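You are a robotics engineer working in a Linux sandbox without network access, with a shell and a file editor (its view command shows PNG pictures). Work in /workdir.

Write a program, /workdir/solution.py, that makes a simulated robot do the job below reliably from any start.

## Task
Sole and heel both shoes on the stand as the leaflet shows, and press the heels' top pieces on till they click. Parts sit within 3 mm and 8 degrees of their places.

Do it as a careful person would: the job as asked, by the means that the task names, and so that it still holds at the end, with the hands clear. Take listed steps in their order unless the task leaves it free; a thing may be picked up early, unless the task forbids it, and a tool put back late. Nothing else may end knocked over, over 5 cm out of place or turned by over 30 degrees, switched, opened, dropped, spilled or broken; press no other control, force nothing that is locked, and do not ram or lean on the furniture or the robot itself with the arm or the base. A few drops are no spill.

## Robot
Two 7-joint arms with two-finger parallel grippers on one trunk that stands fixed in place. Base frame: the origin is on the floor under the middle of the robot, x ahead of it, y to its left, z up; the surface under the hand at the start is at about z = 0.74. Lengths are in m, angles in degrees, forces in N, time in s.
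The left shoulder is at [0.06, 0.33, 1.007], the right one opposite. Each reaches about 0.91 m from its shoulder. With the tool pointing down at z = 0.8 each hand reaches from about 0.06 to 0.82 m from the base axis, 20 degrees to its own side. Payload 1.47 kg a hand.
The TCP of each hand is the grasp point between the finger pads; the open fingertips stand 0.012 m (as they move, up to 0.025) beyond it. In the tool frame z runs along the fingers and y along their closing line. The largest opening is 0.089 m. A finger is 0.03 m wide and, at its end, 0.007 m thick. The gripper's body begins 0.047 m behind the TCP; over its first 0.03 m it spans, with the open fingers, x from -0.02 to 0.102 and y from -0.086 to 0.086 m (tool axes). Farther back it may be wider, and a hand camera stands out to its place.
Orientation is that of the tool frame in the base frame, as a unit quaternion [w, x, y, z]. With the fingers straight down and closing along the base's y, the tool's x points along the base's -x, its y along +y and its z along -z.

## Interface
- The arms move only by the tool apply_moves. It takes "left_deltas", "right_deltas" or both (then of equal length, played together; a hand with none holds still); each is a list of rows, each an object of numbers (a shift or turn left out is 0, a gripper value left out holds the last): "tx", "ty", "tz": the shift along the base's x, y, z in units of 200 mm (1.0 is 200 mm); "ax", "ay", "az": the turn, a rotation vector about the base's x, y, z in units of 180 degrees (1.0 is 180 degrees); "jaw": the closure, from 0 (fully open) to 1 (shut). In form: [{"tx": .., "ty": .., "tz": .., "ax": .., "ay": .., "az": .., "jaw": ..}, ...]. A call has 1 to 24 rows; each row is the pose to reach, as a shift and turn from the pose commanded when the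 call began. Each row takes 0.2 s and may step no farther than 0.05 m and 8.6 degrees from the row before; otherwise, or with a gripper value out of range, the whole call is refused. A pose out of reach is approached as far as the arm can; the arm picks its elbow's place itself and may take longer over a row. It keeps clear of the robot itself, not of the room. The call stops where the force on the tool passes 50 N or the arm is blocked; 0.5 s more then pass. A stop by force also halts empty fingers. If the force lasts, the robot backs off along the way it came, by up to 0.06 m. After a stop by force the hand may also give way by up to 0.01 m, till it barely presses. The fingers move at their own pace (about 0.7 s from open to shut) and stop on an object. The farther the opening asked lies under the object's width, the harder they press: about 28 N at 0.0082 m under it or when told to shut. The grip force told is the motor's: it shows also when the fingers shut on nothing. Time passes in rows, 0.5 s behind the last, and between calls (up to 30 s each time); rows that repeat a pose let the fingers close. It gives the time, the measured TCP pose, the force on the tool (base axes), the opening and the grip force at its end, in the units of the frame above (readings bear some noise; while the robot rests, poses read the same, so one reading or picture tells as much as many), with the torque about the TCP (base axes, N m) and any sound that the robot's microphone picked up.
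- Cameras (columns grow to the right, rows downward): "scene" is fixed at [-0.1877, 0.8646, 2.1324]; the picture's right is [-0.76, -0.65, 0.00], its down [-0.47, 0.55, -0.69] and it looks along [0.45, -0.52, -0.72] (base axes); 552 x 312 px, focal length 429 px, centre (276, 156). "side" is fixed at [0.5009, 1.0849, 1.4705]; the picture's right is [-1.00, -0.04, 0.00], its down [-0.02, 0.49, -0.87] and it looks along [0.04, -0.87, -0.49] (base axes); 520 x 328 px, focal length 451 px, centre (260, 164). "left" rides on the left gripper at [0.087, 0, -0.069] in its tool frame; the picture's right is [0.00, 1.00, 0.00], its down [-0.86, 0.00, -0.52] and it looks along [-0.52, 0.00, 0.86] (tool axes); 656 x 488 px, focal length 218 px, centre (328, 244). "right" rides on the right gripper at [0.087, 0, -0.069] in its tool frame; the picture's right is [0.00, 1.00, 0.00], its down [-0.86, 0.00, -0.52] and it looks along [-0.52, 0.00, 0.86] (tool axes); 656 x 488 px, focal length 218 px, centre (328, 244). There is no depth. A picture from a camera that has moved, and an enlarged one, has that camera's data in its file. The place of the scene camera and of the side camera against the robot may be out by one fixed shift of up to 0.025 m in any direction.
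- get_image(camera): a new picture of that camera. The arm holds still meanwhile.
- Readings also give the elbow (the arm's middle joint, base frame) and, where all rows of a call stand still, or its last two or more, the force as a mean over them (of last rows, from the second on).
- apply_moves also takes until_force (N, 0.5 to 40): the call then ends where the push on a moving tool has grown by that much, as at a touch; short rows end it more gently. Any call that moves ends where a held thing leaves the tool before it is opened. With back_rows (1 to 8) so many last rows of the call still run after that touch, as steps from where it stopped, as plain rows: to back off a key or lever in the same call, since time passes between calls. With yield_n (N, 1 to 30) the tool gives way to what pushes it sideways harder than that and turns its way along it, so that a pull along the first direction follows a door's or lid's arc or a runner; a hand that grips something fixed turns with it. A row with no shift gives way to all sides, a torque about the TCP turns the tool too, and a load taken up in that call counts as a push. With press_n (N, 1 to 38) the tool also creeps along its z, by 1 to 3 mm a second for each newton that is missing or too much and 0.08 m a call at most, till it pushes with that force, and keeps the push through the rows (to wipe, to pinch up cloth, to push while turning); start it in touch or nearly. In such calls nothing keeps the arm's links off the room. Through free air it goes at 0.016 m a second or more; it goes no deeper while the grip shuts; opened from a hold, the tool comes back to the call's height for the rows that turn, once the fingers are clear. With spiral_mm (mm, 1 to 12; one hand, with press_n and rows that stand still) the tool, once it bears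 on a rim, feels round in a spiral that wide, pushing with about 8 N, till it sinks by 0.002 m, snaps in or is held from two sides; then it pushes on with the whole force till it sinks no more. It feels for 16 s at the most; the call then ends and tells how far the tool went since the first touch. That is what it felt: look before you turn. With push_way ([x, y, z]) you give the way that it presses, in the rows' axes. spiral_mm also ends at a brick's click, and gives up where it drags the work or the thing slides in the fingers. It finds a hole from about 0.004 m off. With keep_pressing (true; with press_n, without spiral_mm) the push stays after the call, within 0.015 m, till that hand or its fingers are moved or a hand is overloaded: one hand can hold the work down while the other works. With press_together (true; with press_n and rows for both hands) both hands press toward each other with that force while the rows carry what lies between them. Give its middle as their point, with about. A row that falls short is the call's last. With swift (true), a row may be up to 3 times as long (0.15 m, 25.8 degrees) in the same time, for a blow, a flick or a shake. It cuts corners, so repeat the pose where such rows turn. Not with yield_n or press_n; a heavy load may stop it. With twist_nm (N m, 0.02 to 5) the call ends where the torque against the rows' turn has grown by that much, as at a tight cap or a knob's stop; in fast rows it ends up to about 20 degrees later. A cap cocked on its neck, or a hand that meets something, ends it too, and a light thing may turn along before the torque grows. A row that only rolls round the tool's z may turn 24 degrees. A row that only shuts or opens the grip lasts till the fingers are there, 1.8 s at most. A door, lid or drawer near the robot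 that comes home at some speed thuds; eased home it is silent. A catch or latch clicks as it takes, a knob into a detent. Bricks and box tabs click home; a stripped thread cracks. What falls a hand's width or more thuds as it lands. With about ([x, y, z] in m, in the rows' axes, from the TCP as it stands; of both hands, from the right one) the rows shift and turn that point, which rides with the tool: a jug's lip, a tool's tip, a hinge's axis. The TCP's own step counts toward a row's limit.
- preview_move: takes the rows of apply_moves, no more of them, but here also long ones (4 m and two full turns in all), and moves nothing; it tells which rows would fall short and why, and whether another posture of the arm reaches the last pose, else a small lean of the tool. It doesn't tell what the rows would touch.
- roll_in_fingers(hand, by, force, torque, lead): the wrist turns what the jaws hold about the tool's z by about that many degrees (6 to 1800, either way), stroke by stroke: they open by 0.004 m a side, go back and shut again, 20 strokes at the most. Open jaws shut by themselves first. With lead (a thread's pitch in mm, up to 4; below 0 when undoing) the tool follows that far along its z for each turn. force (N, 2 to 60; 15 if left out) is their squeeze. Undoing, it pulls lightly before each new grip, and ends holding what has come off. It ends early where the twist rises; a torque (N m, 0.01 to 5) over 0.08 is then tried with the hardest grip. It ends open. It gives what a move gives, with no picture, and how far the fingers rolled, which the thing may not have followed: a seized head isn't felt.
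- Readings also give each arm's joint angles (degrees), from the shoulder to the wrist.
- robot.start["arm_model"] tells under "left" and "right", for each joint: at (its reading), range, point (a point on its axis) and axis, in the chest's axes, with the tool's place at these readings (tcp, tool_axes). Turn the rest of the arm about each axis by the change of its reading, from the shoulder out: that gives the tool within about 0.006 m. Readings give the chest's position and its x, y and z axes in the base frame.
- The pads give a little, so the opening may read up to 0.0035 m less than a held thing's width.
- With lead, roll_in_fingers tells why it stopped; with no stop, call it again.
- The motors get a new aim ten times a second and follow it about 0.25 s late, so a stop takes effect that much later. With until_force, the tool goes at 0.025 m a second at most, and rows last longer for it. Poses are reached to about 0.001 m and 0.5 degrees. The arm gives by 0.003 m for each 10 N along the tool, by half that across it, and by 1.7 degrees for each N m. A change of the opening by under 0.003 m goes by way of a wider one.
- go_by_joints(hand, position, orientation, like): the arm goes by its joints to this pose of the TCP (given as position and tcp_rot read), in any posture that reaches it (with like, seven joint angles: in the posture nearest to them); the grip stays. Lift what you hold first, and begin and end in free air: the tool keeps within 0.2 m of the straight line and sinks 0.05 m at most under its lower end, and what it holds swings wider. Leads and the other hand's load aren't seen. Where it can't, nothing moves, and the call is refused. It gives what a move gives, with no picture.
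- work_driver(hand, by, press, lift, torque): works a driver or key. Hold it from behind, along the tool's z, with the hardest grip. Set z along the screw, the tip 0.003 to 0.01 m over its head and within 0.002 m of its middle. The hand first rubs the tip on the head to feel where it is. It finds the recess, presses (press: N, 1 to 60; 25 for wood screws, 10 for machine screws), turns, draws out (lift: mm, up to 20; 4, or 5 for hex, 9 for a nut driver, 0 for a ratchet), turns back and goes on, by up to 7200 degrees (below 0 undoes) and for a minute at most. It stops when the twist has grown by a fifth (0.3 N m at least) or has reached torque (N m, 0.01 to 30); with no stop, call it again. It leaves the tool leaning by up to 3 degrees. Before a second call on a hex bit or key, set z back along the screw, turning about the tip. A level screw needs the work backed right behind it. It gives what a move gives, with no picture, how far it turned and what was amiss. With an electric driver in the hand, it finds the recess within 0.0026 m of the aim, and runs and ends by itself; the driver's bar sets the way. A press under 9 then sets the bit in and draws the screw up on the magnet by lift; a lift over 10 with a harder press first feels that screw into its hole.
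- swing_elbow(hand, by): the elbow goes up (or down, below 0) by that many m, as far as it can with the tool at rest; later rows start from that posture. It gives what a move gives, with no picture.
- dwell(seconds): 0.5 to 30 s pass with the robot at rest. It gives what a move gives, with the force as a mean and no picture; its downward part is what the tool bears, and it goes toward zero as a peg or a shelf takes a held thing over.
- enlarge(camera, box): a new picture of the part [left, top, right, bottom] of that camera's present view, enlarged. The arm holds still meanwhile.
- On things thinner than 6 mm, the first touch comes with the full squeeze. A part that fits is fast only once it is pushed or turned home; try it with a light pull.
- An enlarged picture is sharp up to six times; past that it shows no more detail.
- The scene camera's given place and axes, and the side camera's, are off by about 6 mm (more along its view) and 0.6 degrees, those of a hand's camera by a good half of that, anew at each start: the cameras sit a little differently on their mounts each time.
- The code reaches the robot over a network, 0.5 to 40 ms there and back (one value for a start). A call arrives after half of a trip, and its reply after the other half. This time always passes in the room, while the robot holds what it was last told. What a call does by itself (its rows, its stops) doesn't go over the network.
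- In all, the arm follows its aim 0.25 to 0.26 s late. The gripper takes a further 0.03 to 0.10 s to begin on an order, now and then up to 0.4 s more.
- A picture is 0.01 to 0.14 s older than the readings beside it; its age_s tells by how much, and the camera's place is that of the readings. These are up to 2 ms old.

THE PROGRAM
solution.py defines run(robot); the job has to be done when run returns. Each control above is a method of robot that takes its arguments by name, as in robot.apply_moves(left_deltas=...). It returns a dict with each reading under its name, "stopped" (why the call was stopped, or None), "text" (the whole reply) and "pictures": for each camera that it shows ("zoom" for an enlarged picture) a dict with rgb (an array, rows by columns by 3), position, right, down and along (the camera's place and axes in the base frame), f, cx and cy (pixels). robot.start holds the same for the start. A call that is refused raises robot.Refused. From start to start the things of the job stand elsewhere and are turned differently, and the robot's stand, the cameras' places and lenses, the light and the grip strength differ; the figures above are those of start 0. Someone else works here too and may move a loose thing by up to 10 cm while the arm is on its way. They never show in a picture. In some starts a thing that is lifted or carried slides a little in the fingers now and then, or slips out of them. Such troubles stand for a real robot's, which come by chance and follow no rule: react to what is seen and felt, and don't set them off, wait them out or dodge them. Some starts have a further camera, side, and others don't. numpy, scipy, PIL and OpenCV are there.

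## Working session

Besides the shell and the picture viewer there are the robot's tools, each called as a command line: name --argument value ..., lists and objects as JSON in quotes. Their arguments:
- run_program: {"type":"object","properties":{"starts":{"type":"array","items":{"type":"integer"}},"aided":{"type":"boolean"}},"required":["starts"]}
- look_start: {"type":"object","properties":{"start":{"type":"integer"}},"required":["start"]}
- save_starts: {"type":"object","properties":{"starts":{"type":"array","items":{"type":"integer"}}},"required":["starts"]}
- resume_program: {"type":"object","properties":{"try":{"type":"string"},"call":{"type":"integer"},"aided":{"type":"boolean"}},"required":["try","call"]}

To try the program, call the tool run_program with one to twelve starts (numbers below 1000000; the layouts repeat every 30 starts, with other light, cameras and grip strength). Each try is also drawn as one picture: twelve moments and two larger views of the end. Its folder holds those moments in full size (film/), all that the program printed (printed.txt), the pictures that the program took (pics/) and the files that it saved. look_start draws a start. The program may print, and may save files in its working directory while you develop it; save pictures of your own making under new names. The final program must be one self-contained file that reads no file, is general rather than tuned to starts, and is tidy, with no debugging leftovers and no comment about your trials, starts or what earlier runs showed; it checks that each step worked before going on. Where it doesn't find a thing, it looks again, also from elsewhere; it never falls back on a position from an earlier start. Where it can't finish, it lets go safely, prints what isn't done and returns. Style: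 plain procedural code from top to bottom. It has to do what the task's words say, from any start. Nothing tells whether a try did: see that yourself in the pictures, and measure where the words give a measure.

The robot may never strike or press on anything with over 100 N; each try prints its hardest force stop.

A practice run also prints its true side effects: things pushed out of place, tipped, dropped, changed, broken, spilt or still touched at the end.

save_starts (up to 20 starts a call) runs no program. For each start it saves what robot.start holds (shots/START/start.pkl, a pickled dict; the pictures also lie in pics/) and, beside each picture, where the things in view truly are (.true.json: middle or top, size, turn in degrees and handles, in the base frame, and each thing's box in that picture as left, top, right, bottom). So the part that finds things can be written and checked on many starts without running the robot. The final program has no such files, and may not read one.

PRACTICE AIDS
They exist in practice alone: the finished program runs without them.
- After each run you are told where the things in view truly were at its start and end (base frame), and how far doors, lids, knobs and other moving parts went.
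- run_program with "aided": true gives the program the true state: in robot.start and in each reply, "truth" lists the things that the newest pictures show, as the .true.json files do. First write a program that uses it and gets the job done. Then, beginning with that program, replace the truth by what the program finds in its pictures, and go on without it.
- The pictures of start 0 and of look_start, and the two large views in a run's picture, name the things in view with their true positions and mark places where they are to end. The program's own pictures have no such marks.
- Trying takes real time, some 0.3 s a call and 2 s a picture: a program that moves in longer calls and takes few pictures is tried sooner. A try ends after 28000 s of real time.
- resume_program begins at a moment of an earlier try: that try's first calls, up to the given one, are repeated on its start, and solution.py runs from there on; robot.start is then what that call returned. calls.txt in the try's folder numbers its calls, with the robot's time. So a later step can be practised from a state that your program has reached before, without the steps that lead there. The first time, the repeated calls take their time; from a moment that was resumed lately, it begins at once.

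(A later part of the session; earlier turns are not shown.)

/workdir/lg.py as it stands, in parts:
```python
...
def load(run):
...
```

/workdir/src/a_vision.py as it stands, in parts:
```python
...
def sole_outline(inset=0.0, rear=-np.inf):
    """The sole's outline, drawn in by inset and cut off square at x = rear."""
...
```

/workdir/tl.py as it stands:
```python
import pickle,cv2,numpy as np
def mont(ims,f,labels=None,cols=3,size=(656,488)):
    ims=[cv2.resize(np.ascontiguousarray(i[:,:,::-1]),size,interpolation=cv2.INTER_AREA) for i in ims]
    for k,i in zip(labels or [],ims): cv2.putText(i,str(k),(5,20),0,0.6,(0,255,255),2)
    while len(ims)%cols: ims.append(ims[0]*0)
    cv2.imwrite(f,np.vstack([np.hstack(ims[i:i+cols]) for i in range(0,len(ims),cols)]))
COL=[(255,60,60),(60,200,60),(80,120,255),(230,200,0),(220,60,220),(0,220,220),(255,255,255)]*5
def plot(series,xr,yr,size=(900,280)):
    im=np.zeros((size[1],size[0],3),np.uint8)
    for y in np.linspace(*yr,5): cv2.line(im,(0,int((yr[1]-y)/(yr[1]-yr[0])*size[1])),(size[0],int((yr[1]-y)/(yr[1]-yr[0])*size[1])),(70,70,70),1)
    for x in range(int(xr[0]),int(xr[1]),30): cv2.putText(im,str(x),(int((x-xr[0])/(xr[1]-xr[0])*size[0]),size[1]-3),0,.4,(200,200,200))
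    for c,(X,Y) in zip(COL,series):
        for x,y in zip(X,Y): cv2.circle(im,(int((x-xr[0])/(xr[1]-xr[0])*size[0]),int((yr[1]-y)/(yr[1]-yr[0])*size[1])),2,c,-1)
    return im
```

```bash
cd /workdir; grep -v "^#[0-9]* [0-9]*s   settle" runs/016_start6/printed.txt | cut -c1-230 | head -330
```

```text
#17 34s first [590.1 -25.4 870.4 | -0.0 0.0 -0.0] [-2.77, -1.17, -6.99] [-0.27, -0.05, 0.08] [0.79, 0.69, 0.73, 0.78, 0.65, 0.67]
#20 40s shoe [590.1 -25.4 871.0 | -0.0 -0.0 -0.0] [-2.82, -0.96, -7.54] [-0.25, -0.03, 0.08] [0.81, 0.69, 0.73, 0.78, 0.64, 0.67]
#36 68s first [589.5 -144.8 871.5 | 0.1 -0.0 0.0] [-0.11, 3.79, -0.8] [0.04, -0.28, 0.1] [0.82, 0.78, 0.86, 0.67, 0.77, 0.66]
#39 75s shoe [589.5 -144.8 871.0 | 0.1 -0.0 0.0] [-0.13, 3.63, -0.35] [0.03, -0.28, 0.1] [0.82, 0.78, 0.86, 0.67, 0.75, 0.67]
#41 80s ===== left shank
#42 80s found [794.5 327.8 758.2 | -174.5 -1.2 -0.2]
#45 86s    truth blue shank [0.793, 0.328, 0.757] 5 0 [0.754, 0.76]
#45 86s measure [793.1 327.1 760.2 | 5.3 -0.0 -0.0] 0.9857
#47 88s    truth blue shank [0.793, 0.328, 0.757] 5 0 [0.754, 0.76]
#47 88s measure [792.8 327.1 760.0 | 5.3 -0.0 -0.0] 1
#50 93s grip 0.015 0.0149 28.6 [-0.7, -0.1, 0.2] [-19.2, 58.0, 29.9, 72.1, -39.3, 40.9, 26.4]
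#54 102s travel None [8.4, 43.6, 38.3, 74.5, -42.3, 59.4, 54.1]
#55 102s    truth blue shank [0.662, -0.03, 0.897] 0 0 [0.894, 0.9]
#55 102s in hand [0.07, 0.09, -0.03] [-0.26, 0.11, -0.14] 0.8611 0.0149 [662.2 -30.4 900.2 | -0.1 0.1 -0.1]
#57 106s   enter False [0.19, 0.44, 5.02] [-1.0, 0.1, 0.2]
#62 112s    truth blue shank [0.662, -0.029, 0.868] 0 0 [0.865, 0.871]
#62 112s measure [662.2 -30.0 871.1 | -0.1 0.0 -0.0] 0.9143
#62 112s check [0.13, -0.61, 0.15] [0.03, 0.0, -0.09]
#64 116s ===== right shank
#65 116s found [708.6 -518.7 755.9 | -9.8 0.8 0.3]
#68 122s    truth blue shank [0.708, -0.517, 0.757] -10 0 [0.754, 0.76]
#68 122s measure [707.0 -517.3 760.3 | -9.8 -0.0 -0.0] 0.9786
#70 124s    truth blue shank [0.708, -0.517, 0.757] -10 0 [0.754, 0.76]
#70 124s measure [706.9 -517.3 760.2 | -9.8 -0.0 -0.0] 0.9857
#73 128s grip 0.015 0.0148 28.2 [1.2, 0.2, 0.7] [-3.1, 43.2, -15.4, 93.7, 24.5, 28.3, -23.1]
#77 137s travel None [31.6, 22.9, -14.5, 100.9, -0.2, 40.1, 19.4]
#78 137s    truth blue shank [0.664, -0.14, 0.895] 0 0 [0.892, 0.899]
#78 137s in hand [-0.28, -0.43, 0.6] [-0.03, -0.17, -0.15] 0.8667 0.0148 [662.8 -140.2 899.1 | -0.4 -0.2 -0.0]
#80 141s   enter False [-0.07, 0.1, 6.11] [0.8, -0.3, -0.3]
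#85 148s    truth blue shank [0.662, -0.141, 0.868] 0 0 [0.865, 0.871]
#85 148s measure [660.7 -140.7 870.7 | 0.1 0.0 -0.0] 0.9071
#85 148s check [-0.79, -0.0, -0.3] [-0.01, 0.02, 0.04]
#88 153s ===== left cork filler
#89 153s found [663.3 314.4 761.6 | 5.4 1.1 0.2]
#92 158s    truth left-foot cork filler [0.682, 0.318, 0.757] 5 0 [0.754, 0.76]
#92 158s measure [663.6 314.9 760.3 | 5.1 0.0 0.0] 1
#94 160s    truth left-foot cork filler [0.682, 0.318, 0.757] 5 0 [0.754, 0.76]
#94 160s measure [663.5 315.0 760.4 | 5.1 0.0 0.0] 1
#99 167s grip 0.05633 0.0563 27.2 [-0.4, 1.1, -0.1] [-18.7, 33.3, 19.1, 113.7, -39.5, 16.9, 36.9]
#103 176s travel None [14.5, 53.1, 31.2, 58.1, -41.4, 59.6, 47.9]
#104 176s    truth left-foot cork filler [0.742, -0.026, 0.89] 0 4 [0.885, 0.895]
#104 176s in hand [0.96, -1.1, 1.74] [-3.08, -0.36, 0.06] 0.9431 0.0563 [724.2 -26.8 893.6 | 0.1 -0.6 -3.4]
#111 184s    truth left-foot cork filler [0.743, -0.025, 0.868] -1 0 [0.865, 0.871]
#111 184s measure [724.1 -25.6 871.2 | -0.9 0.0 0.0] 1
#111 184s check [0.07, -0.15, 0.24] [0.03, 0.0, -0.91]
#113 189s ===== right cork filler
#115 190s found [578.9 -495.3 759.8 | -9.6 -0.4 -0.2]
#118 195s    truth right-foot cork filler [0.598, -0.499, 0.757] -10 0 [0.754, 0.76]
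#118 195s measure [579.0 -495.1 760.4 | -9.7 0.0 -0.0] 0.958
#120 197s    truth right-foot cork filler [0.598, -0.499, 0.757] -10 0 [0.754, 0.76]
#120 197s measure [578.6 -495.2 760.2 | -9.7 0.0 -0.0] 0.972
#123 201s grip 0.05633 0.0562 27.3 [-0.7, 1.1, -0.1] [5.8, 29.7, -24.5, 114.9, 21.7, 35.2, -23.4]
#127 210s travel None [25.6, 46.3, -16.8, 61.4, 11.5, 69.6, 10.5]
#128 210s    truth right-foot cork filler [0.744, -0.145, 0.89] 0 2 [0.886, 0.894]
#128 210s in hand [0.07, 1.17, 1.01] [2.31, -0.75, -0.34] 0.9333 0.0562 [724.4 -144.3 893.0 | -0.4 -0.7 2.1]
#137 221s    truth right-foot cork filler [0.742, -0.145, 0.868] 1 0 [0.865, 0.871]
#137 221s measure [722.6 -145.4 871.2 | 1.4 -0.0 -0.0] 0.986
#137 221s check [-0.9, -0.75, 0.15] [-0.01, 0.01, 1.29]
#140 226s ===== left outsole
#141 226s found [679.7 127.2 760.1 | 5.3 0.1 1.2]
#144 232s    truth left-foot treaded outsole [0.705, 0.136, 0.758] 5 0 [0.754, 0.762]
#144 232s measure [678.9 128.1 761.6 | 5.4 0.0 0.0] 0.8932
#146 235s    truth left-foot treaded outsole [0.705, 0.136, 0.758] 5 0 [0.754, 0.762]
#146 235s measure [679.1 128.1 761.5 | 5.3 0.0 0.0] 0.9
#149 240s grip 0.06161 0.0612 27.8 [-0.2, -0.4, -0.6] [-2.3, 43.2, 25.2, 96.6, -44.9, 33.5, 55.8]
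#153 247s travel None [10.1, 38.4, 35.8, 75.2, -37.0, 62.0, 52.4]
#154 247s    truth left-foot treaded outsole [0.674, -0.023, 0.937] 1 6 [0.919, 0.955]
#154 247s in hand [-0.24, -0.15, -1.59] [-0.47, 5.03, 0.49] 0.8166 0.0611 [647.1 -29.1 942.4 | 0.6 5.2 -0.3]
#156 251s   enter False [0.5, 0.12, 43.22] [-2.6, 2.0, -0.9]
#158 255s   enter True [0.3, 0.62, 32.52] [0.4, 0.6, -0.1]
#160 258s   enter True [0.6, 0.52, 30.72] [-1.1, 0.4, 0.4]
#162 261s   enter True [2.1, 0.22, 28.32] [-1.7, 3.2, 0.1]
#163 263s travel None [11.7, 35.3, 32.6, 80.0, -38.5, 56.5, 55.7]
#164 263s    truth left-foot treaded outsole [0.672, -0.026, 0.938] 2 13 [0.906, 0.97]
#164 263s in hand [-2.33, 0.26, 2.29] [-4.22, 9.48, 0.94] 0.8966 0.0605 [645.6 -31.7 945.6 | 1.6 10.5 -4.6]
#166 269s   enter False [0.23, -0.07, 42.81] [0.4, 3.0, -1.9]
#168 272s   enter True [-0.07, 0.43, 30.31] [-1.8, 3.7, 0.2]
#170 275s   enter True [-0.17, 0.33, 29.71] [-3.1, 4.3, 0.3]
#172 278s   enter True [-0.27, 0.13, 28.71] [-2.3, 4.8, 0.8]
#173 281s travel None [16.6, 31.4, 26.3, 87.2, -48.3, 49.3, 62.8]
#174 281s    truth left-foot treaded outsole [0.675, -0.027, 0.938] 0 11 [0.91, 0.966]
#174 281s in hand [0.14, 0.27, 1.86] [-4.29, 8.84, 0.61] 0.7842 0.0604 [649.4 -32.4 945.6 | 0.2 9.5 -4.7]
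#176 286s   enter False [0.55, -0.42, 43.16] [0.5, 1.5, -1.3]
#178 290s   enter False [-0.35, 0.08, 9.06] [2.0, 0.4, 0.6]
#183 296s    truth left-foot treaded outsole [0.675, -0.025, 0.875] 0 0 [0.871, 0.879]
#183 296s measure [647.7 -30.1 878.5 | -0.1 0.0 0.0] 0.7906
#183 296s check [-0.38, -0.32, -0.5] [0.03, 0.01, -0.06]
#185 301s ===== right outsole
#187 302s found [609.1 -309.3 761.1 | -9.7 -0.0 -2.2]
#190 311s    truth right-foot treaded outsole [0.635, -0.319, 0.758] -10 0 [0.754, 0.762]
#190 311s measure [608.6 -310.1 761.7 | -9.7 0.0 -0.0] 0.8578
#192 313s    truth right-foot treaded outsole [0.635, -0.319, 0.758] -10 0 [0.754, 0.762]
#192 313s measure [608.6 -310.1 761.8 | -9.7 0.1 0.0] 0.8947
#195 319s grip 0.06161 0.062 27.5 [-0.9, -0.1, 1.8] [21.5, 29.5, -19.7, 114.9, 15.9, 32.8, 1.2]
#199 326s travel None [33.0, 26.1, -18.6, 86.4, 7.9, 63.5, 13.4]
#200 326s    truth right-foot treaded outsole [0.676, -0.145, 0.94] 0 0 [0.936, 0.945]
#200 326s in hand [-0.21, -0.15, 0.27] [-0.78, 0.04, -0.11] 0.8889 0.062 [647.7 -140.3 944.2 | -0.1 -0.1 -0.5]
#202 330s   enter True [0.26, 0.61, 46.81] [0.0, -0.2, -1.9]
#204 334s   enter True [-0.24, -0.09, 32.11] [-2.9, -1.5, -0.3]
#206 337s   enter True [-0.94, 0.01, 29.11] [-2.5, -1.2, -0.6]
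#208 340s   enter True [0.06, 0.01, 27.31] [-2.3, -2.0, 1.0]
#209 342s travel None [31.1, 27.3, -17.0, 84.2, 8.5, 65.7, 13.4]
#210 342s    truth right-foot treaded outsole [0.674, -0.145, 0.938] -1 10 [0.913, 0.963]
#210 342s in hand [-0.67, -0.05, 2.9] [-0.25, 7.88, 0.08] 0.8289 0.0622 [647.4 -139.4 946.2 | -0.4 9.3 -0.2]
#212 347s   enter False [0.08, -0.29, 43.2] [0.4, -0.5, -1.2]
#214 352s   enter False [-0.02, 0.21, 6.5] [-0.1, -0.1, -0.9]
#219 357s    truth right-foot treaded outsole [0.675, -0.145, 0.875] 0 0 [0.871, 0.879]
#219 357s measure [647.4 -140.0 879.2 | 0.2 0.0 0.0] 0.8075
#219 357s check [-0.12, 0.34, 0.24] [-0.01, 0.03, 0.17]
#222 363s ===== left cream lift
#223 363s found [664.8 233.7 767.2 | 5.5 -1.0 1.1]
#226 368s    truth cream heel lift [0.659, 0.234, 0.758] 5 0 [0.754, 0.763]
#226 368s measure [665.0 233.7 762.8 | 5.4 -0.0 -0.0] 0.8869
#228 371s    truth cream heel lift [0.659, 0.234, 0.758] 5 0 [0.754, 0.763]
#228 371s measure [665.0 233.8 762.8 | 5.3 0.0 -0.0] 0.9881
#231 376s grip 0.06 0.0599 27.2 [0.7, -0.4, 2.1] [-8.9, 35.6, 19.1, 107.9, -34.3, 25.3, 39.9]
#235 384s travel None [10.4, 27.7, 32.8, 89.3, -29.8, 57.0, 52.7]
#236 384s    truth cream heel lift [0.587, -0.025, 0.941] 0 1 [0.936, 0.946]
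#236 384s in hand [0.05, -0.12, 0.03] [-1.18, 0.35, -0.52] 0.9917 0.0599 [593.0 -25.5 945.1 | -0.4 0.6 -1.1]
#238 388s   enter False [0.26, 0.78, 35.39] [-0.9, -1.1, 1.3]
#239 392s   set False [0.86, -0.02, 0.29] [-4.5, 1.4, 4.2]
#244 398s    truth cream heel lift [0.587, -0.025, 0.884] 0 0 [0.879, 0.888]
#244 398s measure [592.7 -25.4 887.8 | 0.1 0.0 -0.0] 0.9226
#244 398s check [0.64, 0.01, -0.13] [0.03, 0.01, 0.08]
#246 403s ===== right cream lift
#248 404s found [667.6 -428.1 764.9 | -9.8 0.9 -0.1]
#251 409s    truth cream heel lift [0.662, -0.427, 0.758] -10 0 [0.754, 0.763]
#251 409s measure [667.4 -428.1 762.7 | -9.8 -0.1 -0.1] 0.9107
#253 412s    truth cream heel lift [0.662, -0.427, 0.758] -10 0 [0.754, 0.763]
#253 412s measure [667.5 -428.2 763.1 | -9.8 0.0 -0.0] 0.9881
#256 416s grip 0.06 0.0601 28.5 [-0.7, -1.0, -0.1] [11.3, 36.0, -20.7, 108.8, 27.8, 22.2, -18.3]
#260 424s travel None [39.1, 8.2, -18.9, 114.1, -5.0, 42.5, 24.3]
#261 424s    truth cream heel lift [0.587, -0.145, 0.94] 0 1 [0.935, 0.945]
#261 424s in hand [0.11, 0.36, -0.36] [0.74, 0.3, 0.05] 0.9836 0.0601 [592.0 -144.7 944.1 | 0.0 0.3 0.8]
#263 429s   enter False [-0.41, 0.17, 35.0] [0.6, 0.1, -1.1]
#264 432s   set False [0.29, 0.37, 0.0] [0.0, 0.2, 1.8]
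#269 438s    truth cream heel lift [0.586, -0.144, 0.884] 0 0 [0.879, 0.888]
#269 438s measure [591.6 -144.2 887.9 | 0.2 0.0 0.0] 0.9167
#269 438s check [0.07, 0.58, -0.08] [-0.01, 0.02, 0.11]
#272 444s ===== left brown lift
#273 444s found [826.4 249.0 767.8 | 4.5 3.2 -1.4]
#276 449s    truth brown heel lift [0.823, 0.249, 0.758] 5 0 [0.754, 0.763]
#276 449s measure [828.3 249.1 762.2 | 5.7 -0.0 -0.0] 0.9632
#278 451s    truth brown heel lift [0.823, 0.249, 0.758] 5 0 [0.754, 0.763]
#278 451s measure [828.2 249.0 762.5 | 5.5 -0.0 -0.0] 0.7362
#281 457s grip 0.0575 0.0577 27.8 [-0.6, 0.3, -0.7] [-1.2, 64.4, 15.2, 56.2, -24.8, 42.6, 24.3]
#285 466s travel None [14.9, 24.2, 26.6, 93.8, -29.4, 51.6, 53.9]
#286 466s    truth brown heel lift [0.587, -0.025, 0.941] -1 1 [0.936, 0.946]
#286 466s in hand [0.03, -0.42, 0.41] [-1.14, 0.17, -0.58] 0.9744 0.0577 [591.9 -25.4 945.4 | -0.5 -0.0 -1.2]
#288 471s   enter False [0.25, -0.12, 25.54] [-0.8, 0.0, -0.1]
#289 474s   set False [-0.15, -0.72, 0.14] [-0.3, -1.7, 0.2]
#294 480s    truth brown heel lift [0.586, -0.025, 0.893] 0 0 [0.888, 0.897]
#294 480s measure [591.7 -25.9 896.9 | -0.1 -0.0 0.0] 0.9202
#294 480s check [-0.33, -0.5, -0.12] [0.03, -0.0, -0.08]
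#296 484s ===== right brown lift
#298 485s found [505.3 -400.2 762.4 | -9.3 -1.6 -1.0]
#300 489s    truth brown heel lift [0.501, -0.4, 0.758] -10 0 [0.754, 0.763]
#300 489s measure [506.0 -400.4 762.9 | -9.7 0.0 -0.0] 0.9816
#302 491s    truth brown heel lift [0.501, -0.4, 0.758] -10 0 [0.754, 0.763]
#302 491s measure [505.8 -400.4 763.1 | -9.7 0.0 -0.0] 0.9939
#305 496s grip 0.0575 0.0576 27.6 [1.4, -0.2, -0.6] [21.1, 18.3, -29.2, 132.2, 16.4, 32.9, -11.3]
#309 503s travel None [38.5, 20.0, -22.8, 94.5, 8.3, 67.4, 13.7]
#310 503s    truth brown heel lift [0.588, -0.145, 0.939] 0 1 [0.934, 0.944]
#310 503s in hand [0.13, 0.8, 0.27] [0.78, 0.01, 0.3] 1 0.0576 [592.5 -144.4 943.8 | 0.2 0.1 0.8]
#312 508s   enter False [0.51, -0.1, 25.76] [-0.3, -0.8, -0.1]
#313 511s   set False [-0.49, 0.6, 0.56] [-0.2, -0.4, 1.6]
#318 516s    truth brown heel lift [0.586, -0.145, 0.893] 0 0 [0.888, 0.897]
#318 516s measure [591.3 -144.6 897.4 | -0.2 -0.0 0.0] 0.9325
#318 516s check [-0.19, 0.24, 0.4] [-0.01, 0.01, -0.29]
#321 521s ===== left orange lift
#322 521s found [583.9 226.2 764.6 | 5.4 0.9 0.4]
#325 527s    truth orange heel lift [0.579, 0.226, 0.758] 5 0 [0.754, 0.763]
#325 527s measure [583.6 226.2 762.8 | 5.3 -0.0 -0.0] 0.9747
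#327 529s    truth orange heel lift [0.579, 0.226, 0.758] 5 0 [0.754, 0.763]
#327 529s measure [583.9 226.2 762.8 | 5.4 -0.0 -0.0] 1
#330 534s grip 0.055 0.0548 27.1 [0.1, 0.1, 0.3] [-5.7, 27.8, 17.7, 116.0, -15.4, 35.7, 27.8]
#334 542s travel None [16.1, 35.7, 27.1, 73.1, -18.0, 72.9, 43.8]
#335 542s    truth orange heel lift [0.588, -0.026, 0.939] 0 1 [0.934, 0.944]
#335 542s in hand [-0.47, -0.75, 0.43] [-0.97, -0.02, -0.07] 1 0.0548 [592.4 -26.3 944.0 | 0.1 -0.2 -1.1]
#337 546s   enter False [-0.26, 0.18, 18.5] [2.8, -3.0, 1.1]
#338 549s   set False [-0.16, -0.12, 1.0] [0.2, 1.3, 2.0]
#343 554s    truth orange heel lift [0.587, -0.025, 0.902] 0 0 [0.897, 0.906]
#343 554s measure [591.9 -25.8 906.2 | 0.3 -0.0 -0.0] 0.962
#343 554s check [-0.17, -0.39, 0.18] [0.03, -0.0, 0.33]
#345 559s ===== right orange lift
#347 559s found [748.5 -442.2 764.2 | -9.7 2.0 0.2]
#350 565s    truth orange heel lift [0.745, -0.442, 0.758] -10 0 [0.754, 0.763]
#350 565s measure [748.3 -442.1 763.0 | -9.8 -0.5 -0.1] 0.962
#352 568s    truth orange heel lift [0.745, -0.442, 0.758] -10 0 [0.754, 0.763]
#352 568s measure [748.5 -441.9 763.1 | -9.8 -0.0 -0.0] 0.7532
#355 573s grip 0.055 0.0547 27.6 [0.4, 0.7, -0.7] [12.3, 51.1, -27.7, 84.7, 35.4, 34.1, -20.4]
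#359 581s travel None [53.7, 8.7, -34.1, 114.7, -1.7, 41.4, 21.7]
#360 581s    truth orange heel lift [0.587, -0.144, 0.94] 0 1 [0.936, 0.945]
#360 581s in hand [-0.28, -0.15, 0.19] [-0.94, -0.02, 0.04] 0.991 0.0547 [590.8 -144.1 945.1 | -0.1 -0.1 -0.8]
#362 586s   enter False [0.23, 0.24, 16.96] [-1.9, 1.3, 0.9]
#363 588s   set False [0.03, -0.16, 0.56] [-0.4, 1.2, 2.6]
#368 594s    truth orange heel lift [0.588, -0.145, 0.902] 0 0 [0.897, 0.906]
#368 594s measure [591.8 -145.1 906.5 | 0.1 -0.0 -0.0] 0.962
#368 594s check [0.23, -0.26, 0.48] [-0.01, 0.01, 0.04]
#371 599s ===== left red lift
#372 599s found [747.0 241.4 763.9 | 5.6 2.2 0.1]
#375 605s    truth red heel lift [0.743, 0.242, 0.758] 5 0 [0.754, 0.763]
#375 605s measure [746.5 241.3 761.8 | 5.5 -0.0 -0.0] 0.902
#377 607s    truth red heel lift [0.743, 0.242, 0.758] 5 0 [0.754, 0.763]
#377 607s measure [746.6 241.3 762.5 | 5.4 -0.0 -0.0] 0.9869
#380 612s grip 0.0525 0.0524 27.3 [0.1, 0.9, -0.4] [-1.2, 46.5, 11.2, 87.7, -22.8, 30.3, 28.9]
#384 621s travel None [19.2, 24.2, 21.3, 92.4, -24.7, 52.7, 50.7]
#385 621s    truth red heel lift [0.588, -0.025, 0.94] 0 1 [0.935, 0.945]
#385 621s in hand [0.28, -0.13, 0.27] [-0.83, -0.43, -0.57] 0.9906 0.0524 [591.5 -25.4 943.9 | -0.5 -0.3 -0.8]
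#387 625s   enter False [0.51, 0.38, 8.33] [-0.5, -0.2, 0.0]
#388 627s   set False [0.01, -0.22, 0.33] [0.2, -0.8, 2.4]
#393 633s    truth red heel lift [0.588, -0.025, 0.911] 0 0 [0.906, 0.915]
#393 633s measure [591.8 -25.9 914.9 | 0.5 -0.0 -0.0] 0.9542
#393 633s check [-0.32, -0.46, -0.06] [0.03, -0.01, 0.5]
#394 636s ===== right red lift
#396 637s found [587.0 -414.2 760.8 | -9.9 -0.6 0.1]
#399 642s    truth red heel lift [0.584, -0.414, 0.758] -10 0 [0.754, 0.763]
#399 642s measure [586.7 -414.4 762.4 | -9.8 -0.0 -0.0] 0.9739
#401 644s    truth red heel lift [0.584, -0.414, 0.758] -10 0 [0.754, 0.763]
#401 644s measure [586.5 -414.1 762.9 | -9.7 -0.0 -0.0] 1
#404 649s grip 0.0525 0.0526 27.7 [0.3, 0.7, -0.1] [18.2, 29.8, -28.3, 115.5, 22.6, 37.5, -14.8]
#408 656s travel None [42.2, 18.0, -25.9, 98.0, 7.8, 63.6, 13.9]
#409 656s    truth red heel lift [0.589, -0.144, 0.939] 0 1 [0.935, 0.944]
#409 656s in hand [0.16, 0.53, 0.4] [0.86, -0.08, -0.07] 1 0.0526 [591.9 -144.0 943.9 | 0.3 -0.2 0.8]
#411 661s   enter False [-0.06, -0.4, 8.3] [0.1, 1.1, -0.7]
#412 663s   set False [-0.66, 0.1, 0.2] [1.7, -0.5, 1.2]
#417 668s    truth red heel lift [0.588, -0.145, 0.911] 0 0 [0.906, 0.915]
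#417 668s measure [591.1 -144.5 915.4 | 0.0 -0.0 0.0] 0.9412
#417 668s check [-0.43, 0.29, 0.39] [-0.01, 0.01, -0.03]
#419 673s ===== left top piece
#420 673s found [579.0 306.9 761.4 | 6.2 -1.0 0.9]
#423 678s    truth black heel top piece [0.576, 0.308, 0.759] 5 0 [0.754, 0.763]
#423 678s measure [579.1 306.9 762.8 | 5.4 -0.0 -0.0] 1
#425 680s    truth black heel top piece [0.576, 0.308, 0.759] 5 0 [0.754, 0.763]
#425 680s measure [579.0 307.0 763.2 | 5.3 -0.0 -0.0] 1
#428 685s grip 0.05 0.0504 27.8 [0.6, 0.5, 0.2] [-6.4, 25.8, 9.3, 117.0, -6.7, 37.6, 12.6]
#432 693s travel None [20.3, 36.8, 21.1, 68.8, -12.9, 76.6, 40.5]
#433 693s    truth black heel top piece [0.588, -0.026, 0.942] -1 2 [0.936, 0.948]
#433 693s in hand [-0.1, -0.7, 0.76] [-2.38, -0.04, -0.93] 1 0.0504 [590.9 -26.2 946.5 | -1.0 -0.2 -2.4]
#435 698s TEXT ['heard: snap']
#435 698s   enter False [0.33, -0.43, 1.34] [1.5, 2.0, 4.0]
#436 699s   set False [0.33, -0.43, 1.34] [0.5, 2.4, 4.7]
#441 705s    truth black heel top piece [0.589, -0.025, 0.921] 0 0 [0.916, 0.925]
#441 705s measure [592.1 -25.9 924.7 | -0.0 -0.0 -0.0] 1
#441 705s check [-0.01, -0.46, 0.68] [0.03, -0.01, -0.03]
#443 711s touch False [-0.28, 0.99, -5.84]
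#444 713s press 10 [-0.58, 1.09, -30.94] [-0.8, -1.0, 0.2] ['chest axes', 'chest position', "left joints allow a turn about the tool's z of", 'left_contact_force', 'left_elbow', 'left_finger_force', 'left_grip_width', 'left_joint 
#445 714s press 18 [-1.08, 0.79, -66.74] [0.2, -0.2, 0.2] ['chest axes', 'chest position', "left joints allow a turn about the tool's z of", 'left_contact_force', 'left_elbow', 'left_finger_force', 'left_grip_width', 'left_joint a
#446 716s press 26 [0.52, 0.19, -69.74] [-9.9, 7.2, 26.5] ['chest axes', 'chest position', "left joints allow a turn about the tool's z of", 'left_contact_force', 'left_elbow', 'left_finger_force', 'left_grip_width', 'left_joint a
#447 718s press 34 [0.92, -0.01, -69.74] [-14.7, 11.4, 36.1] ['chest axes', 'chest position', "left joints allow a turn about the tool's z of", 'left_contact_force', 'left_elbow', 'left_finger_force', 'left_grip_width', 'left_join
#451 722s    truth black heel top piece [0.589, -0.025, 0.921] 0 0 [0.916, 0.925]
#451 722s measure [592.2 -25.4 925.0 | 0.1 -0.0 -0.0] 1
#451 722s check [0.15, -0.04, 1.02] [0.03, -0.01, 0.06]
#452 726s ===== right top piece
#453 726s found [495.4 -481.6 764.0 | -19.6 -0.4 -0.2]
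#456 732s    truth black heel top piece [0.493, -0.48, 0.759] -10 0 [0.754, 0.763]
#456 732s measure [494.8 -480.4 762.6 | -9.6 -0.0 -0.0] 1
#458 734s    truth black heel top piece [0.493, -0.48, 0.759] -10 0 [0.754, 0.763]
#458 734s measure [494.9 -480.6 763.3 | -9.6 -0.0 -0.0] 1
#461 738s grip 0.05 0.0502 27.8 [0.4, -0.3, 0.1] [-5.9, 17.3, -13.1, 130.5, 7.3, 32.8, -14.9]
#465 747s travel None [15.4, 18.3, 4.1, 94.9, -1.2, 66.8, 19.7]
#466 747s    truth black heel top piece [0.591, -0.146, 0.939] 0 1 [0.934, 0.945]
#466 747s in hand [0.24, -0.32, 0.46] [-1.41, -0.02, -0.45] 1 0.0502 [592.7 -146.4 944.3 | -0.3 -0.2 -1.3]
#468 752s TEXT ['heard: snap']
#468 752s   enter True [0.09, 0.14, 1.49] [0.2, -1.2, -1.8]
#469 753s   set False [0.09, 0.14, 1.49] [-6.1, -3.8, 5.1]
#474 759s    truth black heel top piece [0.59, -0.145, 0.921] 0 0 [0.916, 0.925]
#474 759s measure [591.5 -144.8 925.4 | 0.2 -0.0 0.0] 1
#474 759s check [0.02, 0.06, 1.43] [-0.01, 0.0, 0.09]
#476 765s touch False [-0.52, -0.07, -6.05]
#477 766s press 10 [0.28, 0.33, -31.35] [-0.1, -0.1, -0.3] ['chest axes', 'chest position', 'left_contact_force', 'left_elbow', 'left_finger_force', 'left_grip_width', 'left_joint angles', 'left_mean force', 'left_moment', 'left_p
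#478 768s press 18 [0.48, 0.13, -67.45] [-0.4, 0.1, 0.4] ['chest axes', 'chest position', 'left_contact_force', 'left_elbow', 'left_finger_force', 'left_grip_width', 'left_joint angles', 'left_mean force', 'left_moment', 'left_pos
#479 770s press 26 [1.08, 0.43, -69.75] [-14.4, -5.2, 27.1] ['chest axes', 'chest position', 'left_contact_force', 'left_elbow', 'left_finger_force', 'left_grip_width', 'left_joint angles', 'left_mean force', 'left_moment', 'left_
#480 772s press 34 [1.38, 0.53, -69.85] [-15.4, -6.3, 33.8] ['chest axes', 'chest position', 'left_contact_force', 'left_elbow', 'left_finger_force', 'left_grip_width', 'left_joint angles', 'left_mean force', 'left_moment', 'left_
#484 776s    truth black heel top piece [0.59, -0.145, 0.921] 0 0 [0.916, 0.925]
#484 776s measure [591.3 -144.8 925.0 | 0.2 -0.0 0.0] 1
#484 776s check [-0.25, 0.03, 0.99] [-0.01, 0.0, 0.12]
cpu 49.075910458
```

View /workdir/runs/016_start6/film.png

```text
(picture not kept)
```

```bash
cd /workdir; cat lg.py; cat > t9.py <<'E'
import pickle,sys,numpy as np
L=pickle.load(open('runs/016_start6/log.pkl','rb'))
for e in L:
    if e[0]=='call' and (149<=e[1]<=179 or 195<=e[1]<=215 or 434<=e[1]<=437 or 467<=e[1]<=470):
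        _,n,h,c,a,r=e
        if c!='apply_moves': continue
        print(n,h,a.get('until_force'),len(a[h+'_deltas']),np.round(np.array(r[h+'_position'])*1000,1),r[h+'_contact_force'],r[h+'_moment'],r.get(h+'_mean force'),r[h+'_grip_width'],str(r['stopped'])[:70])
for e in L:
    if e[0]=='call' and e[1] in (435,468): print(e[5]['text']); print(sorted(e[5]))
E
python t9.py; tail -30 runs/016_start6/printed.txt | cut -c1-200 | tail -5; ls runs/016_start6
```

```text
import sys,time,json,pickle; sys.path.insert(0,'src')
import numpy as np, cv2
from tl import *
exec(open('src/a_vision.py').read())
def pp(T):
    e=Rotation.from_matrix(T[:3,:3]).as_euler('ZYX',degrees=True); return '%.1f %.1f %.1f | %.2f %.2f %.2f'%(*(T[:3,3]*1000),*e)
SH={h:make_shapes(h) for h in HANDS}
def toolr(r,h):
    w,x,y,z=r[h+'_tcp_rot']; T=pose(r[h+'_position']); T[:3,:3]=Rotation.from_quat([x,y,z,w]).as_matrix(); return T
def load(run):
    import glob
    d=glob.glob('runs/%03d_*'%run)[0]
    L=pickle.load(open(d+'/log.pkl','rb')); views={}; last={}; notes=[]; calls={}
    cams={}
    for e in L:
        if e[0]=='note': notes.append(e[1:]); continue
        if e[0]=='cams': cams=e[1]; continue
        _,n,h,c,a,r=e; last.update(r); calls[n]=(h,c,a,r)
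        for k,p in r['pictures'].items():
            p=dict(p); p['rgb']=cv2.imdecode(p['rgb'],1)
            cam=cams.get(h)
            if cam is None: cam=np.linalg.inv(toolr(last,h))@camera_of(p)
            v=make_view(p,cam,last[h+'_grip_width']); v['hand']=h; v['rgb']=p['rgb']; v['read']=toolr(last,h); views[n]=v
    return views,notes,calls
def draw(v,mount,shape,T,gain=1.2):
    im=np.clip(v['rgb']*gain,0,255).astype(np.uint8).copy()
    e=find_edges(v,mount,shape,T,MM)
    if e is None: return im
    m=misses(v,mount,T,e); uv=project(v,mount,carry(T,e[0]))[0]
    for p,a,w,s in zip(uv,m,e[4],e[3]): cv2.circle(im,(int(p[0]*16),int(p[1]*16)),20,(0,255,0) if w>0 and abs(a)<max(0.4e-3,.7*s) else (255,0,0) if w>0 else (0,0,255),-1,cv2.LINE_AA,4)
    return im
def mounts(notes):
    M=[n[1] for n in notes if isinstance(n[1][0],str) and n[1][0]=='shoe']
    return {h:(np.r_[m[2]*1e-3,np.radians(m[3])],m[1]) for h,m in zip(HANDS,M[-2:])}
149 left None 2 [680.1 128.6 777.5] [-0.2, -0.4, -0.6] [0.06, -0.03, 0.02] [-0.04, -0.14, 0.23] 0.0612 None
150 left None 6 [680.4 128.1 807.5] [0.3, -1.1, -1.0] [-0.01, 0.01, -0.03] None 0.0612 None
151 left None 7 [681.  127.7 981.3] [-0.2, -0.3, -2.3] [0.0, 0.03, -0.01] None 0.0612 None
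152 left None 7 [647.  -27.9 981.4] [0.9, 0.9, -1.2] [-0.06, 0.05, 0.02] None 0.0611 None
153 left None 5 [648.4 -28.6 960. ] [-0.1, -0.1, -1.8] [0.03, 0.05, -0.02] [-0.03, -0.03, -1.49] 0.0611 None
155 left 8 5 [647.1 -29.  950.2] [-0.1, 0.6, -0.9] [-0.01, 0.06, 0.01] None 0.0611 None
156 left 6 12 [648.3 -29.3 939.8] [-2.6, 2.0, -0.9] [0.04, 0.1, -0.01] None 0.0611 None
157 left 8 11 [648.2 -28.6 929.3] [-1.6, 0.9, -1.9] [-0.01, 0.03, 0.0] None 0.0598 stopped in row 6 (left hand): the force on the tool changed by as much
158 left 6 22 [648.1 -28.8 929.1] [0.4, 0.6, -0.1] [0.05, -0.02, -0.02] None 0.0598 stopped in row 6 (left hand): the force on the tool changed by as much
159 left None 6 [648.1 -28.8 928.2] [-12.0, 9.3, 24.2] [0.35, 0.08, -0.31] None 0.0596 None
160 left 6 22 [648.4 -28.9 927.3] [-1.1, 0.4, 0.4] [0.08, 0.03, -0.06] None 0.0601 stopped in row 4 (left hand): the force on the tool changed by as much
161 left None 6 [648.9 -29.1 926.9] [-12.9, 12.8, 23.8] [0.39, 0.09, -0.45] None 0.0601 None
162 left 6 22 [649.9 -29.2 924.9] [-1.7, 3.2, 0.1] [0.05, -0.04, -0.2] None 0.0609 stopped in row 6 (left hand): the force on the tool changed by as much
163 left None 6 [647.9 -31.4 960.9] [-1.0, 0.6, -1.1] [-0.01, 0.07, 0.0] [-0.14, 0.26, -1.24] 0.0605 None
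165 left 8 6 [647.8 -32.  948. ] [0.7, 0.1, -1.6] [0.03, 0.05, -0.03] None 0.0605 None
166 left 6 12 [647.8 -30.9 937.2] [0.4, 3.0, -1.9] [0.02, -0.03, -0.12] None 0.0605 None
167 left 8 10 [647.5 -30.3 924.8] [-1.6, 2.3, 0.1] [0.06, -0.07, -0.04] None 0.0605 stopped in row 7 (left hand): the force on the tool changed by as much
168 left 6 22 [647.5 -30.4 924.7] [-1.8, 3.7, 0.2] [0.02, 0.13, -0.14] None 0.0605 stopped in row 4 (left hand): the force on the tool changed by as much
169 left None 6 [647.3 -30.4 924.4] [-11.4, 12.8, 21.2] [0.36, 0.32, -0.4] None 0.0605 None
170 left 6 22 [647.4 -30.5 924.1] [-3.1, 4.3, 0.3] [0.06, 0.06, -0.24] None 0.0605 stopped in row 5 (left hand): the force on the tool changed by as much
171 left None 6 [647.3 -30.5 923.5] [-12.5, 13.8, 23.2] [0.44, 0.31, -0.21] None 0.0605 None
172 left 6 22 [647.3 -30.7 923.1] [-2.3, 4.8, 0.8] [0.12, 0.02, -0.16] None 0.0606 stopped in row 6 (left hand): the force on the tool changed by as much
173 left None 6 [648.9 -33.6 959.2] [0.2, 0.4, -1.7] [-0.04, 0.04, -0.01] [0.1, 0.14, -1.38] 0.0604 None
175 left 8 6 [645.5 -33.8 945.5] [0.5, -1.2, -1.1] [-0.01, 0.04, 0.02] None 0.0604 None
176 left 6 12 [645.9 -32.5 935.3] [0.5, 1.5, -1.3] [0.01, 0.03, -0.02] None 0.0604 None
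177 left 8 11 [645.3 -32.4 903.5] [0.9, 0.4, -0.9] [0.01, 0.03, -0.06] None 0.0604 None
178 left 6 4 [645.  -32.  901.2] [2.0, 0.4, 0.6] [0.03, 0.08, -0.09] None 0.0604 None
179 left None 2 [644.  -32.2 901. ] [-0.2, 0.9, 0.3] [-0.04, -0.03, 0.0] [0.02, 0.18, 0.0] 0.0736 None
195 right None 2 [ 608.5 -310.3  775.8] [-0.9, -0.1, 1.8] [0.06, 0.12, -0.02] [-0.07, 0.07, 0.2] 0.062 None
196 right None 6 [ 609.5 -310.8  805.7] [-0.4, -0.2, -0.2] [0.03, 0.02, 0.0] None 0.062 None
197 right None 7 [ 606.7 -310.4  980.8] [0.0, 0.1, -0.5] [0.01, 0.04, 0.01] None 0.062 None
198 right None 7 [ 647.3 -139.2  981.7] [0.2, 1.1, -2.6] [-0.01, 0.04, -0.02] None 0.062 None
199 right None 5 [ 647.8 -140.4  957.9] [0.1, 0.0, -1.1] [0.02, 0.06, -0.02] [-0.2, -0.12, -1.47] 0.062 None
201 right 8 5 [ 649.  -140.7  947.3] [-0.5, 0.1, -0.8] [0.0, 0.04, -0.01] None 0.062 None
202 right 6 12 [ 647.9 -140.   939.5] [0.0, -0.2, -1.9] [0.05, 0.02, 0.01] None 0.0618 stopped in row 11 (right hand): the force on the tool changed by as mu
203 right 8 11 [ 648.7 -140.4  931.8] [0.2, -0.4, -2.4] [-0.02, 0.03, 0.0] None 0.0618 stopped in row 5 (right hand): the force on the tool changed by as muc
204 right 6 22 [ 647.4 -140.7  924.8] [-2.9, -1.5, -0.3] [-0.08, -0.15, -0.11] None 0.0618 stopped in row 7 (right hand): the force on the tool changed by as muc
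205 right None 6 [ 646.7 -140.5  922.1] [-18.0, -6.1, 25.0] [-0.14, -0.04, 0.31] None 0.0618 None
206 right 6 22 [ 646.7 -140.6  921.8] [-2.5, -1.2, -0.6] [0.01, -0.22, 0.03] None 0.0618 stopped in row 4 (right hand): the force on the tool changed by as muc
207 right None 6 [ 646.9 -140.4  921.6] [-20.9, -6.5, 26.3] [-0.16, -0.12, 0.34] None 0.0618 None
208 right 6 22 [ 647.7 -140.6  920. ] [-2.3, -2.0, 1.0] [-0.06, -0.14, 0.05] None 0.0622 stopped in row 7 (right hand): the force on the tool changed by as muc
209 right None 6 [ 648.5 -139.6  957. ] [-0.9, -0.8, -0.9] [0.01, 0.04, 0.01] [-0.07, -0.11, -1.23] 0.0622 None
211 right 8 6 [ 646.1 -141.   943.3] [0.3, -0.7, -2.3] [-0.01, 0.04, 0.01] None 0.0622 None
212 right 6 12 [ 646.9 -140.9  933. ] [0.4, -0.5, -1.2] [0.02, 0.04, -0.03] None 0.0622 None
213 right 8 11 [ 646.4 -141.   900. ] [1.1, 0.1, -1.2] [0.03, 0.02, -0.01] None 0.0622 None
214 right 6 7 [ 646.8 -140.4  896.3] [-0.1, -0.1, -0.9] [0.02, 0.02, 0.02] None 0.0622 None
215 right None 2 [ 647.  -140.3  896.3] [-0.3, 0.1, 0.2] [0.01, 0.02, 0.02] [-0.27, 0.07, -0.29] 0.0732 None
434 left 8 6 [591.8 -25.8 947.9] [0.3, 0.0, 0.0] [0.0, -0.01, 0.0] None 0.0504 None
435 left 6 12 [592.3 -26.1 938.8] [1.5, 2.0, 4.0] [0.05, 0.04, -0.05] None 0.0504 None
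436 left 10 3 [592.3 -26.1 938.8] [0.5, 2.4, 4.7] [0.03, 0.02, -0.06] None 0.0504 None
437 left None 2 [592.3 -26.1 938.8] [-0.7, 0.7, 0.8] [0.01, 0.0, 0.02] [0.16, -0.03, -0.16] 0.0618 None
467 right 8 5 [ 591.8 -145.5  947.8] [0.1, 0.3, -0.8] [-0.01, 0.0, 0.0] None 0.0502 None
468 right 6 12 [ 591.5 -145.3  939.5] [0.2, -1.2, -1.8] [0.24, -0.1, -0.03] None 0.0502 stopped in row 12 (right hand): the force on the tool changed by as mu
469 right 10 3 [ 591.5 -145.3  939.5] [-6.1, -3.8, 5.1] [0.11, 0.01, -0.03] None 0.0502 None
470 right None 2 [ 591.5 -145.3  939.6] [1.1, -0.4, -0.2] [-0.02, 0.0, -0.03] [0.22, -0.02, -0.01] 0.0616 None
time_s: 698.0
left_position: [0.5923, -0.0261, 0.9388]
left_tcp_rot: [-0.02, 1.0, 0.008, 0.001]
left_contact_force: [1.5, 2.0, 4.0]
left_moment: [0.05, 0.04, -0.05]
left_grip_width: 0.0504
left_finger_force: 27.3
left_joint angles: [21.8, 38.7, 19.9, 68.7, -14.6, 76.2, 42.3]
left_elbow: [0.2603, 0.2312, 1.2045]
right_position: [0.5388, -0.413, 1.0482]
right_tcp_rot: [-0.001, 0.985, -0.001, 0.174]
right_contact_force: [-0.4, -0.1, 0.3]
right_moment: [0.01, 0.01, 0.01]
right_grip_width: 0.0883
right_finger_force: 0.0
right_joint angles: [2.4, -13.7, -12.6, 124.1, 0.9, 49.5, -10.8]
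right_elbow: [0.0405, -0.3413, 1.3049]
left joints allow a turn about the tool's z of: [230.0, -140.0]
chest position: [-0.0001, 0.0, 1.007]
chest axes: [[1.0, 0.0, 0.0], [0.0, 1.0, 0.0], [0.0, 0.0, 1.0]]
heard: snap
['chest axes', 'chest position', 'heard', "left joints allow a turn about the tool's z of", 'left_contact_force', 'left_elbow', 'left_finger_force', 'left_grip_width', 'left_joint angles', 'left_moment', 'left_position', 'left_tcp_rot', 'pictures', 'right_contact_force', 'right_elbow', 'right_finger_force', 'right_grip_width', 'right_joint angles', 'right_moment', 'right_position', 'right_tcp_rot', 'stopped', 'text', 'time_s', 'truth']
time_s: 751.8
left_position: [0.5402, 0.2444, 1.0498]
left_tcp_rot: [0.0, 0.985, 0.002, 0.173]
left_contact_force: [0.2, -0.5, 0.5]
left_moment: [-0.03, -0.01, 0.03]
left_grip_width: 0.0887
left_finger_force: 0.0
left_joint angles: [2.1, -13.0, 8.7, 123.4, -2.3, 50.0, 12.3]
left_elbow: [0.045, 0.3239, 1.3075]
right_position: [0.5915, -0.1453, 0.9395]
right_tcp_rot: [-0.011, 1.0, 0.005, -0.001]
right_contact_force: [0.2, -1.2, -1.8]
right_moment: [0.24, -0.1, -0.03]
right_grip_width: 0.0502
right_finger_force: 27.5
right_joint angles: [14.9, 18.8, 4.4, 97.5, -0.1, 63.5, 18.5]
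right_elbow: [0.1995, -0.2908, 1.268]
right joints allow a turn about the tool's z of: [160.0, -200.0]
chest position: [0.0002, -0.0, 1.0071]
chest axes: [[1.0, 0.0, -0.0001], [0.0, 1.0, 0.0], [0.0001, 0.0, 1.0]]
heard: snap
stopped in row 12 (right hand): the force on the tool changed by as much as was asked; the commanded pose now lies on the row's line, as far along as the tool got
['chest axes', 'chest position', 'heard', 'left_contact_force', 'left_elbow', 'left_finger_force', 'left_grip_width', 'left_joint angles', 'left_moment', 'left_position', 'left_tcp_rot', 'pictures', "right joints allow a turn about the tool's z of", 'right_contact_force', 'right_elbow', 'right_finger_force', 'right_grip_width', 'right_joint angles', 'right_moment', 'right_position', 'right_tcp_rot', 'stopped', 'stopped in row 12 (right hand)', 'text', 'time_s', 'truth']
#480 772s press 34 [1.38, 0.53, -69.85] [-15.4, -6.3, 33.8] ['chest axes', 'chest position', 'left_contact_force', 'left_elbow', 'left_finger_force', 'left_grip_width', 'left_joint angles', 'left_mean
#484 776s    truth black heel top piece [0.59, -0.145, 0.921] 0 0 [0.916, 0.925]
#484 776s measure [591.3 -144.8 925.0 | 0.2 -0.0 0.0] 1
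#484 776s check [-0.25, 0.03, 0.99] [-0.01, 0.0, 0.12]
cpu 49.075910458
calls.txt
film
film.png
log.pkl
pics
printed.txt
solution.py
```

```bash
cd /workdir; cat mk.sh; cat src/x_test.py; cat > t10.py <<'E'
from lg import *
o=sole_outline()
def side(x,s):
    p=o[(np.sign(o[:,1]-4)==s)&(o[:,0]>-20)&(o[:,0]<150)]; p=p[np.argsort(p[:,0])]; return np.interp(x,p[:,0],p[:,1])
for x in range(-10,100,4): print(x, round(side(x,1),2), round(side(x,-1),2), round(side(x,1)-side(x,-1),2))
m=cv2.moments(o.astype(np.float32)); print(m['m00'],m['m10']/m['m00'],m['m01']/m['m00'])
E
python t10.py
```

```text
cd /workdir; cat src/a_vision.py src/b_robot.py src/z_dev.py > solution.py; python3 -c "import ast;ast.parse(open('solution.py').read())"

def note(*a): pass
def run(robot):
    job = {"robot": robot, "reading": dict(robot.start)}
    arms = [make_arm(job, hand) for hand in HANDS]
    for arm in arms: turn_camera_ahead(arm)
    stand_off(arms[1],TRAY_LOOKOUTS[0]); a=arms[0]
    g=pointing((0.72,-0.025,0.97),0,20); move(a,g)
    aim=tool_of(a)[:3,3].copy()
    def go(tag,rows,**k):
        rows=np.array(rows,float)
        command(a,'apply_moves',left_deltas=[dict(zip(('tx','ty','tz'),(r/200).tolist())) for r in rows],**k)
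        aim[:]+=rows[-1]/1000
        print(tag,rows[-1],job['reading']['time_s'],np.round((tool_of(a)[:3,3]-aim)*1000,1),read(a,'joint angles'))
    for i in range(3): go('zero',[(0,0,0)]*2)
    for d in ((0,.4,0),(0,-.4,0),(.4,0,0),(-.4,0,0),(0,0,-.4)):
        for i in range(6): go('step',[d]*2)
    for i in range(6): go('back',[(0,1.5*(-1)**i,0)]*2)
    for i in range(6): go('hold',[(0,1.5*(-1)**i,0)]*8)
    for i in range(6): go('slow',[(0,1.5*(-1)**i*(j+1)/8,0) for j in range(8)])
    for i in range(6): go('dither',[np.array([1,1,1])*2*(1-j/8)*(-1)**j+(0,1.5*(-1)**i,0) for j in range(9)])
    for i in range(6): go('down',[(0,0,-1*(j+1)) for j in range(3)])
    for i in range(6): go('downU',[(0,0,-1*(j+1)) for j in range(3)],until_force=5)
-10 29.43 -29.64 59.07
-6 30.21 -30.34 60.55
-2 30.78 -30.75 61.53
2 31.18 -30.92 62.1
6 31.45 -30.88 62.33
10 31.64 -30.67 62.31
14 31.78 -30.32 62.1
18 31.88 -29.87 61.75
22 31.96 -29.37 61.33
26 32.02 -28.84 60.86
30 32.09 -28.28 60.37
34 32.17 -27.71 59.89
38 32.29 -27.13 59.42
42 32.44 -26.55 58.99
46 32.64 -25.97 58.61
50 32.9 -25.43 58.33
54 33.21 -25.0 58.21
58 33.58 -24.73 58.31
62 34.03 -24.67 58.7
66 34.55 -24.88 59.44
70 35.14 -25.36 60.5
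74 35.78 -26.07 61.85
78 36.46 -26.99 63.45
82 37.17 -28.09 65.26
86 37.9 -29.35 67.25
90 38.64 -30.74 69.38
94 39.39 -32.22 71.6
98 40.12 -33.75 73.87
15405.00757211665 88.60366054367245 0.8728961427197993
```

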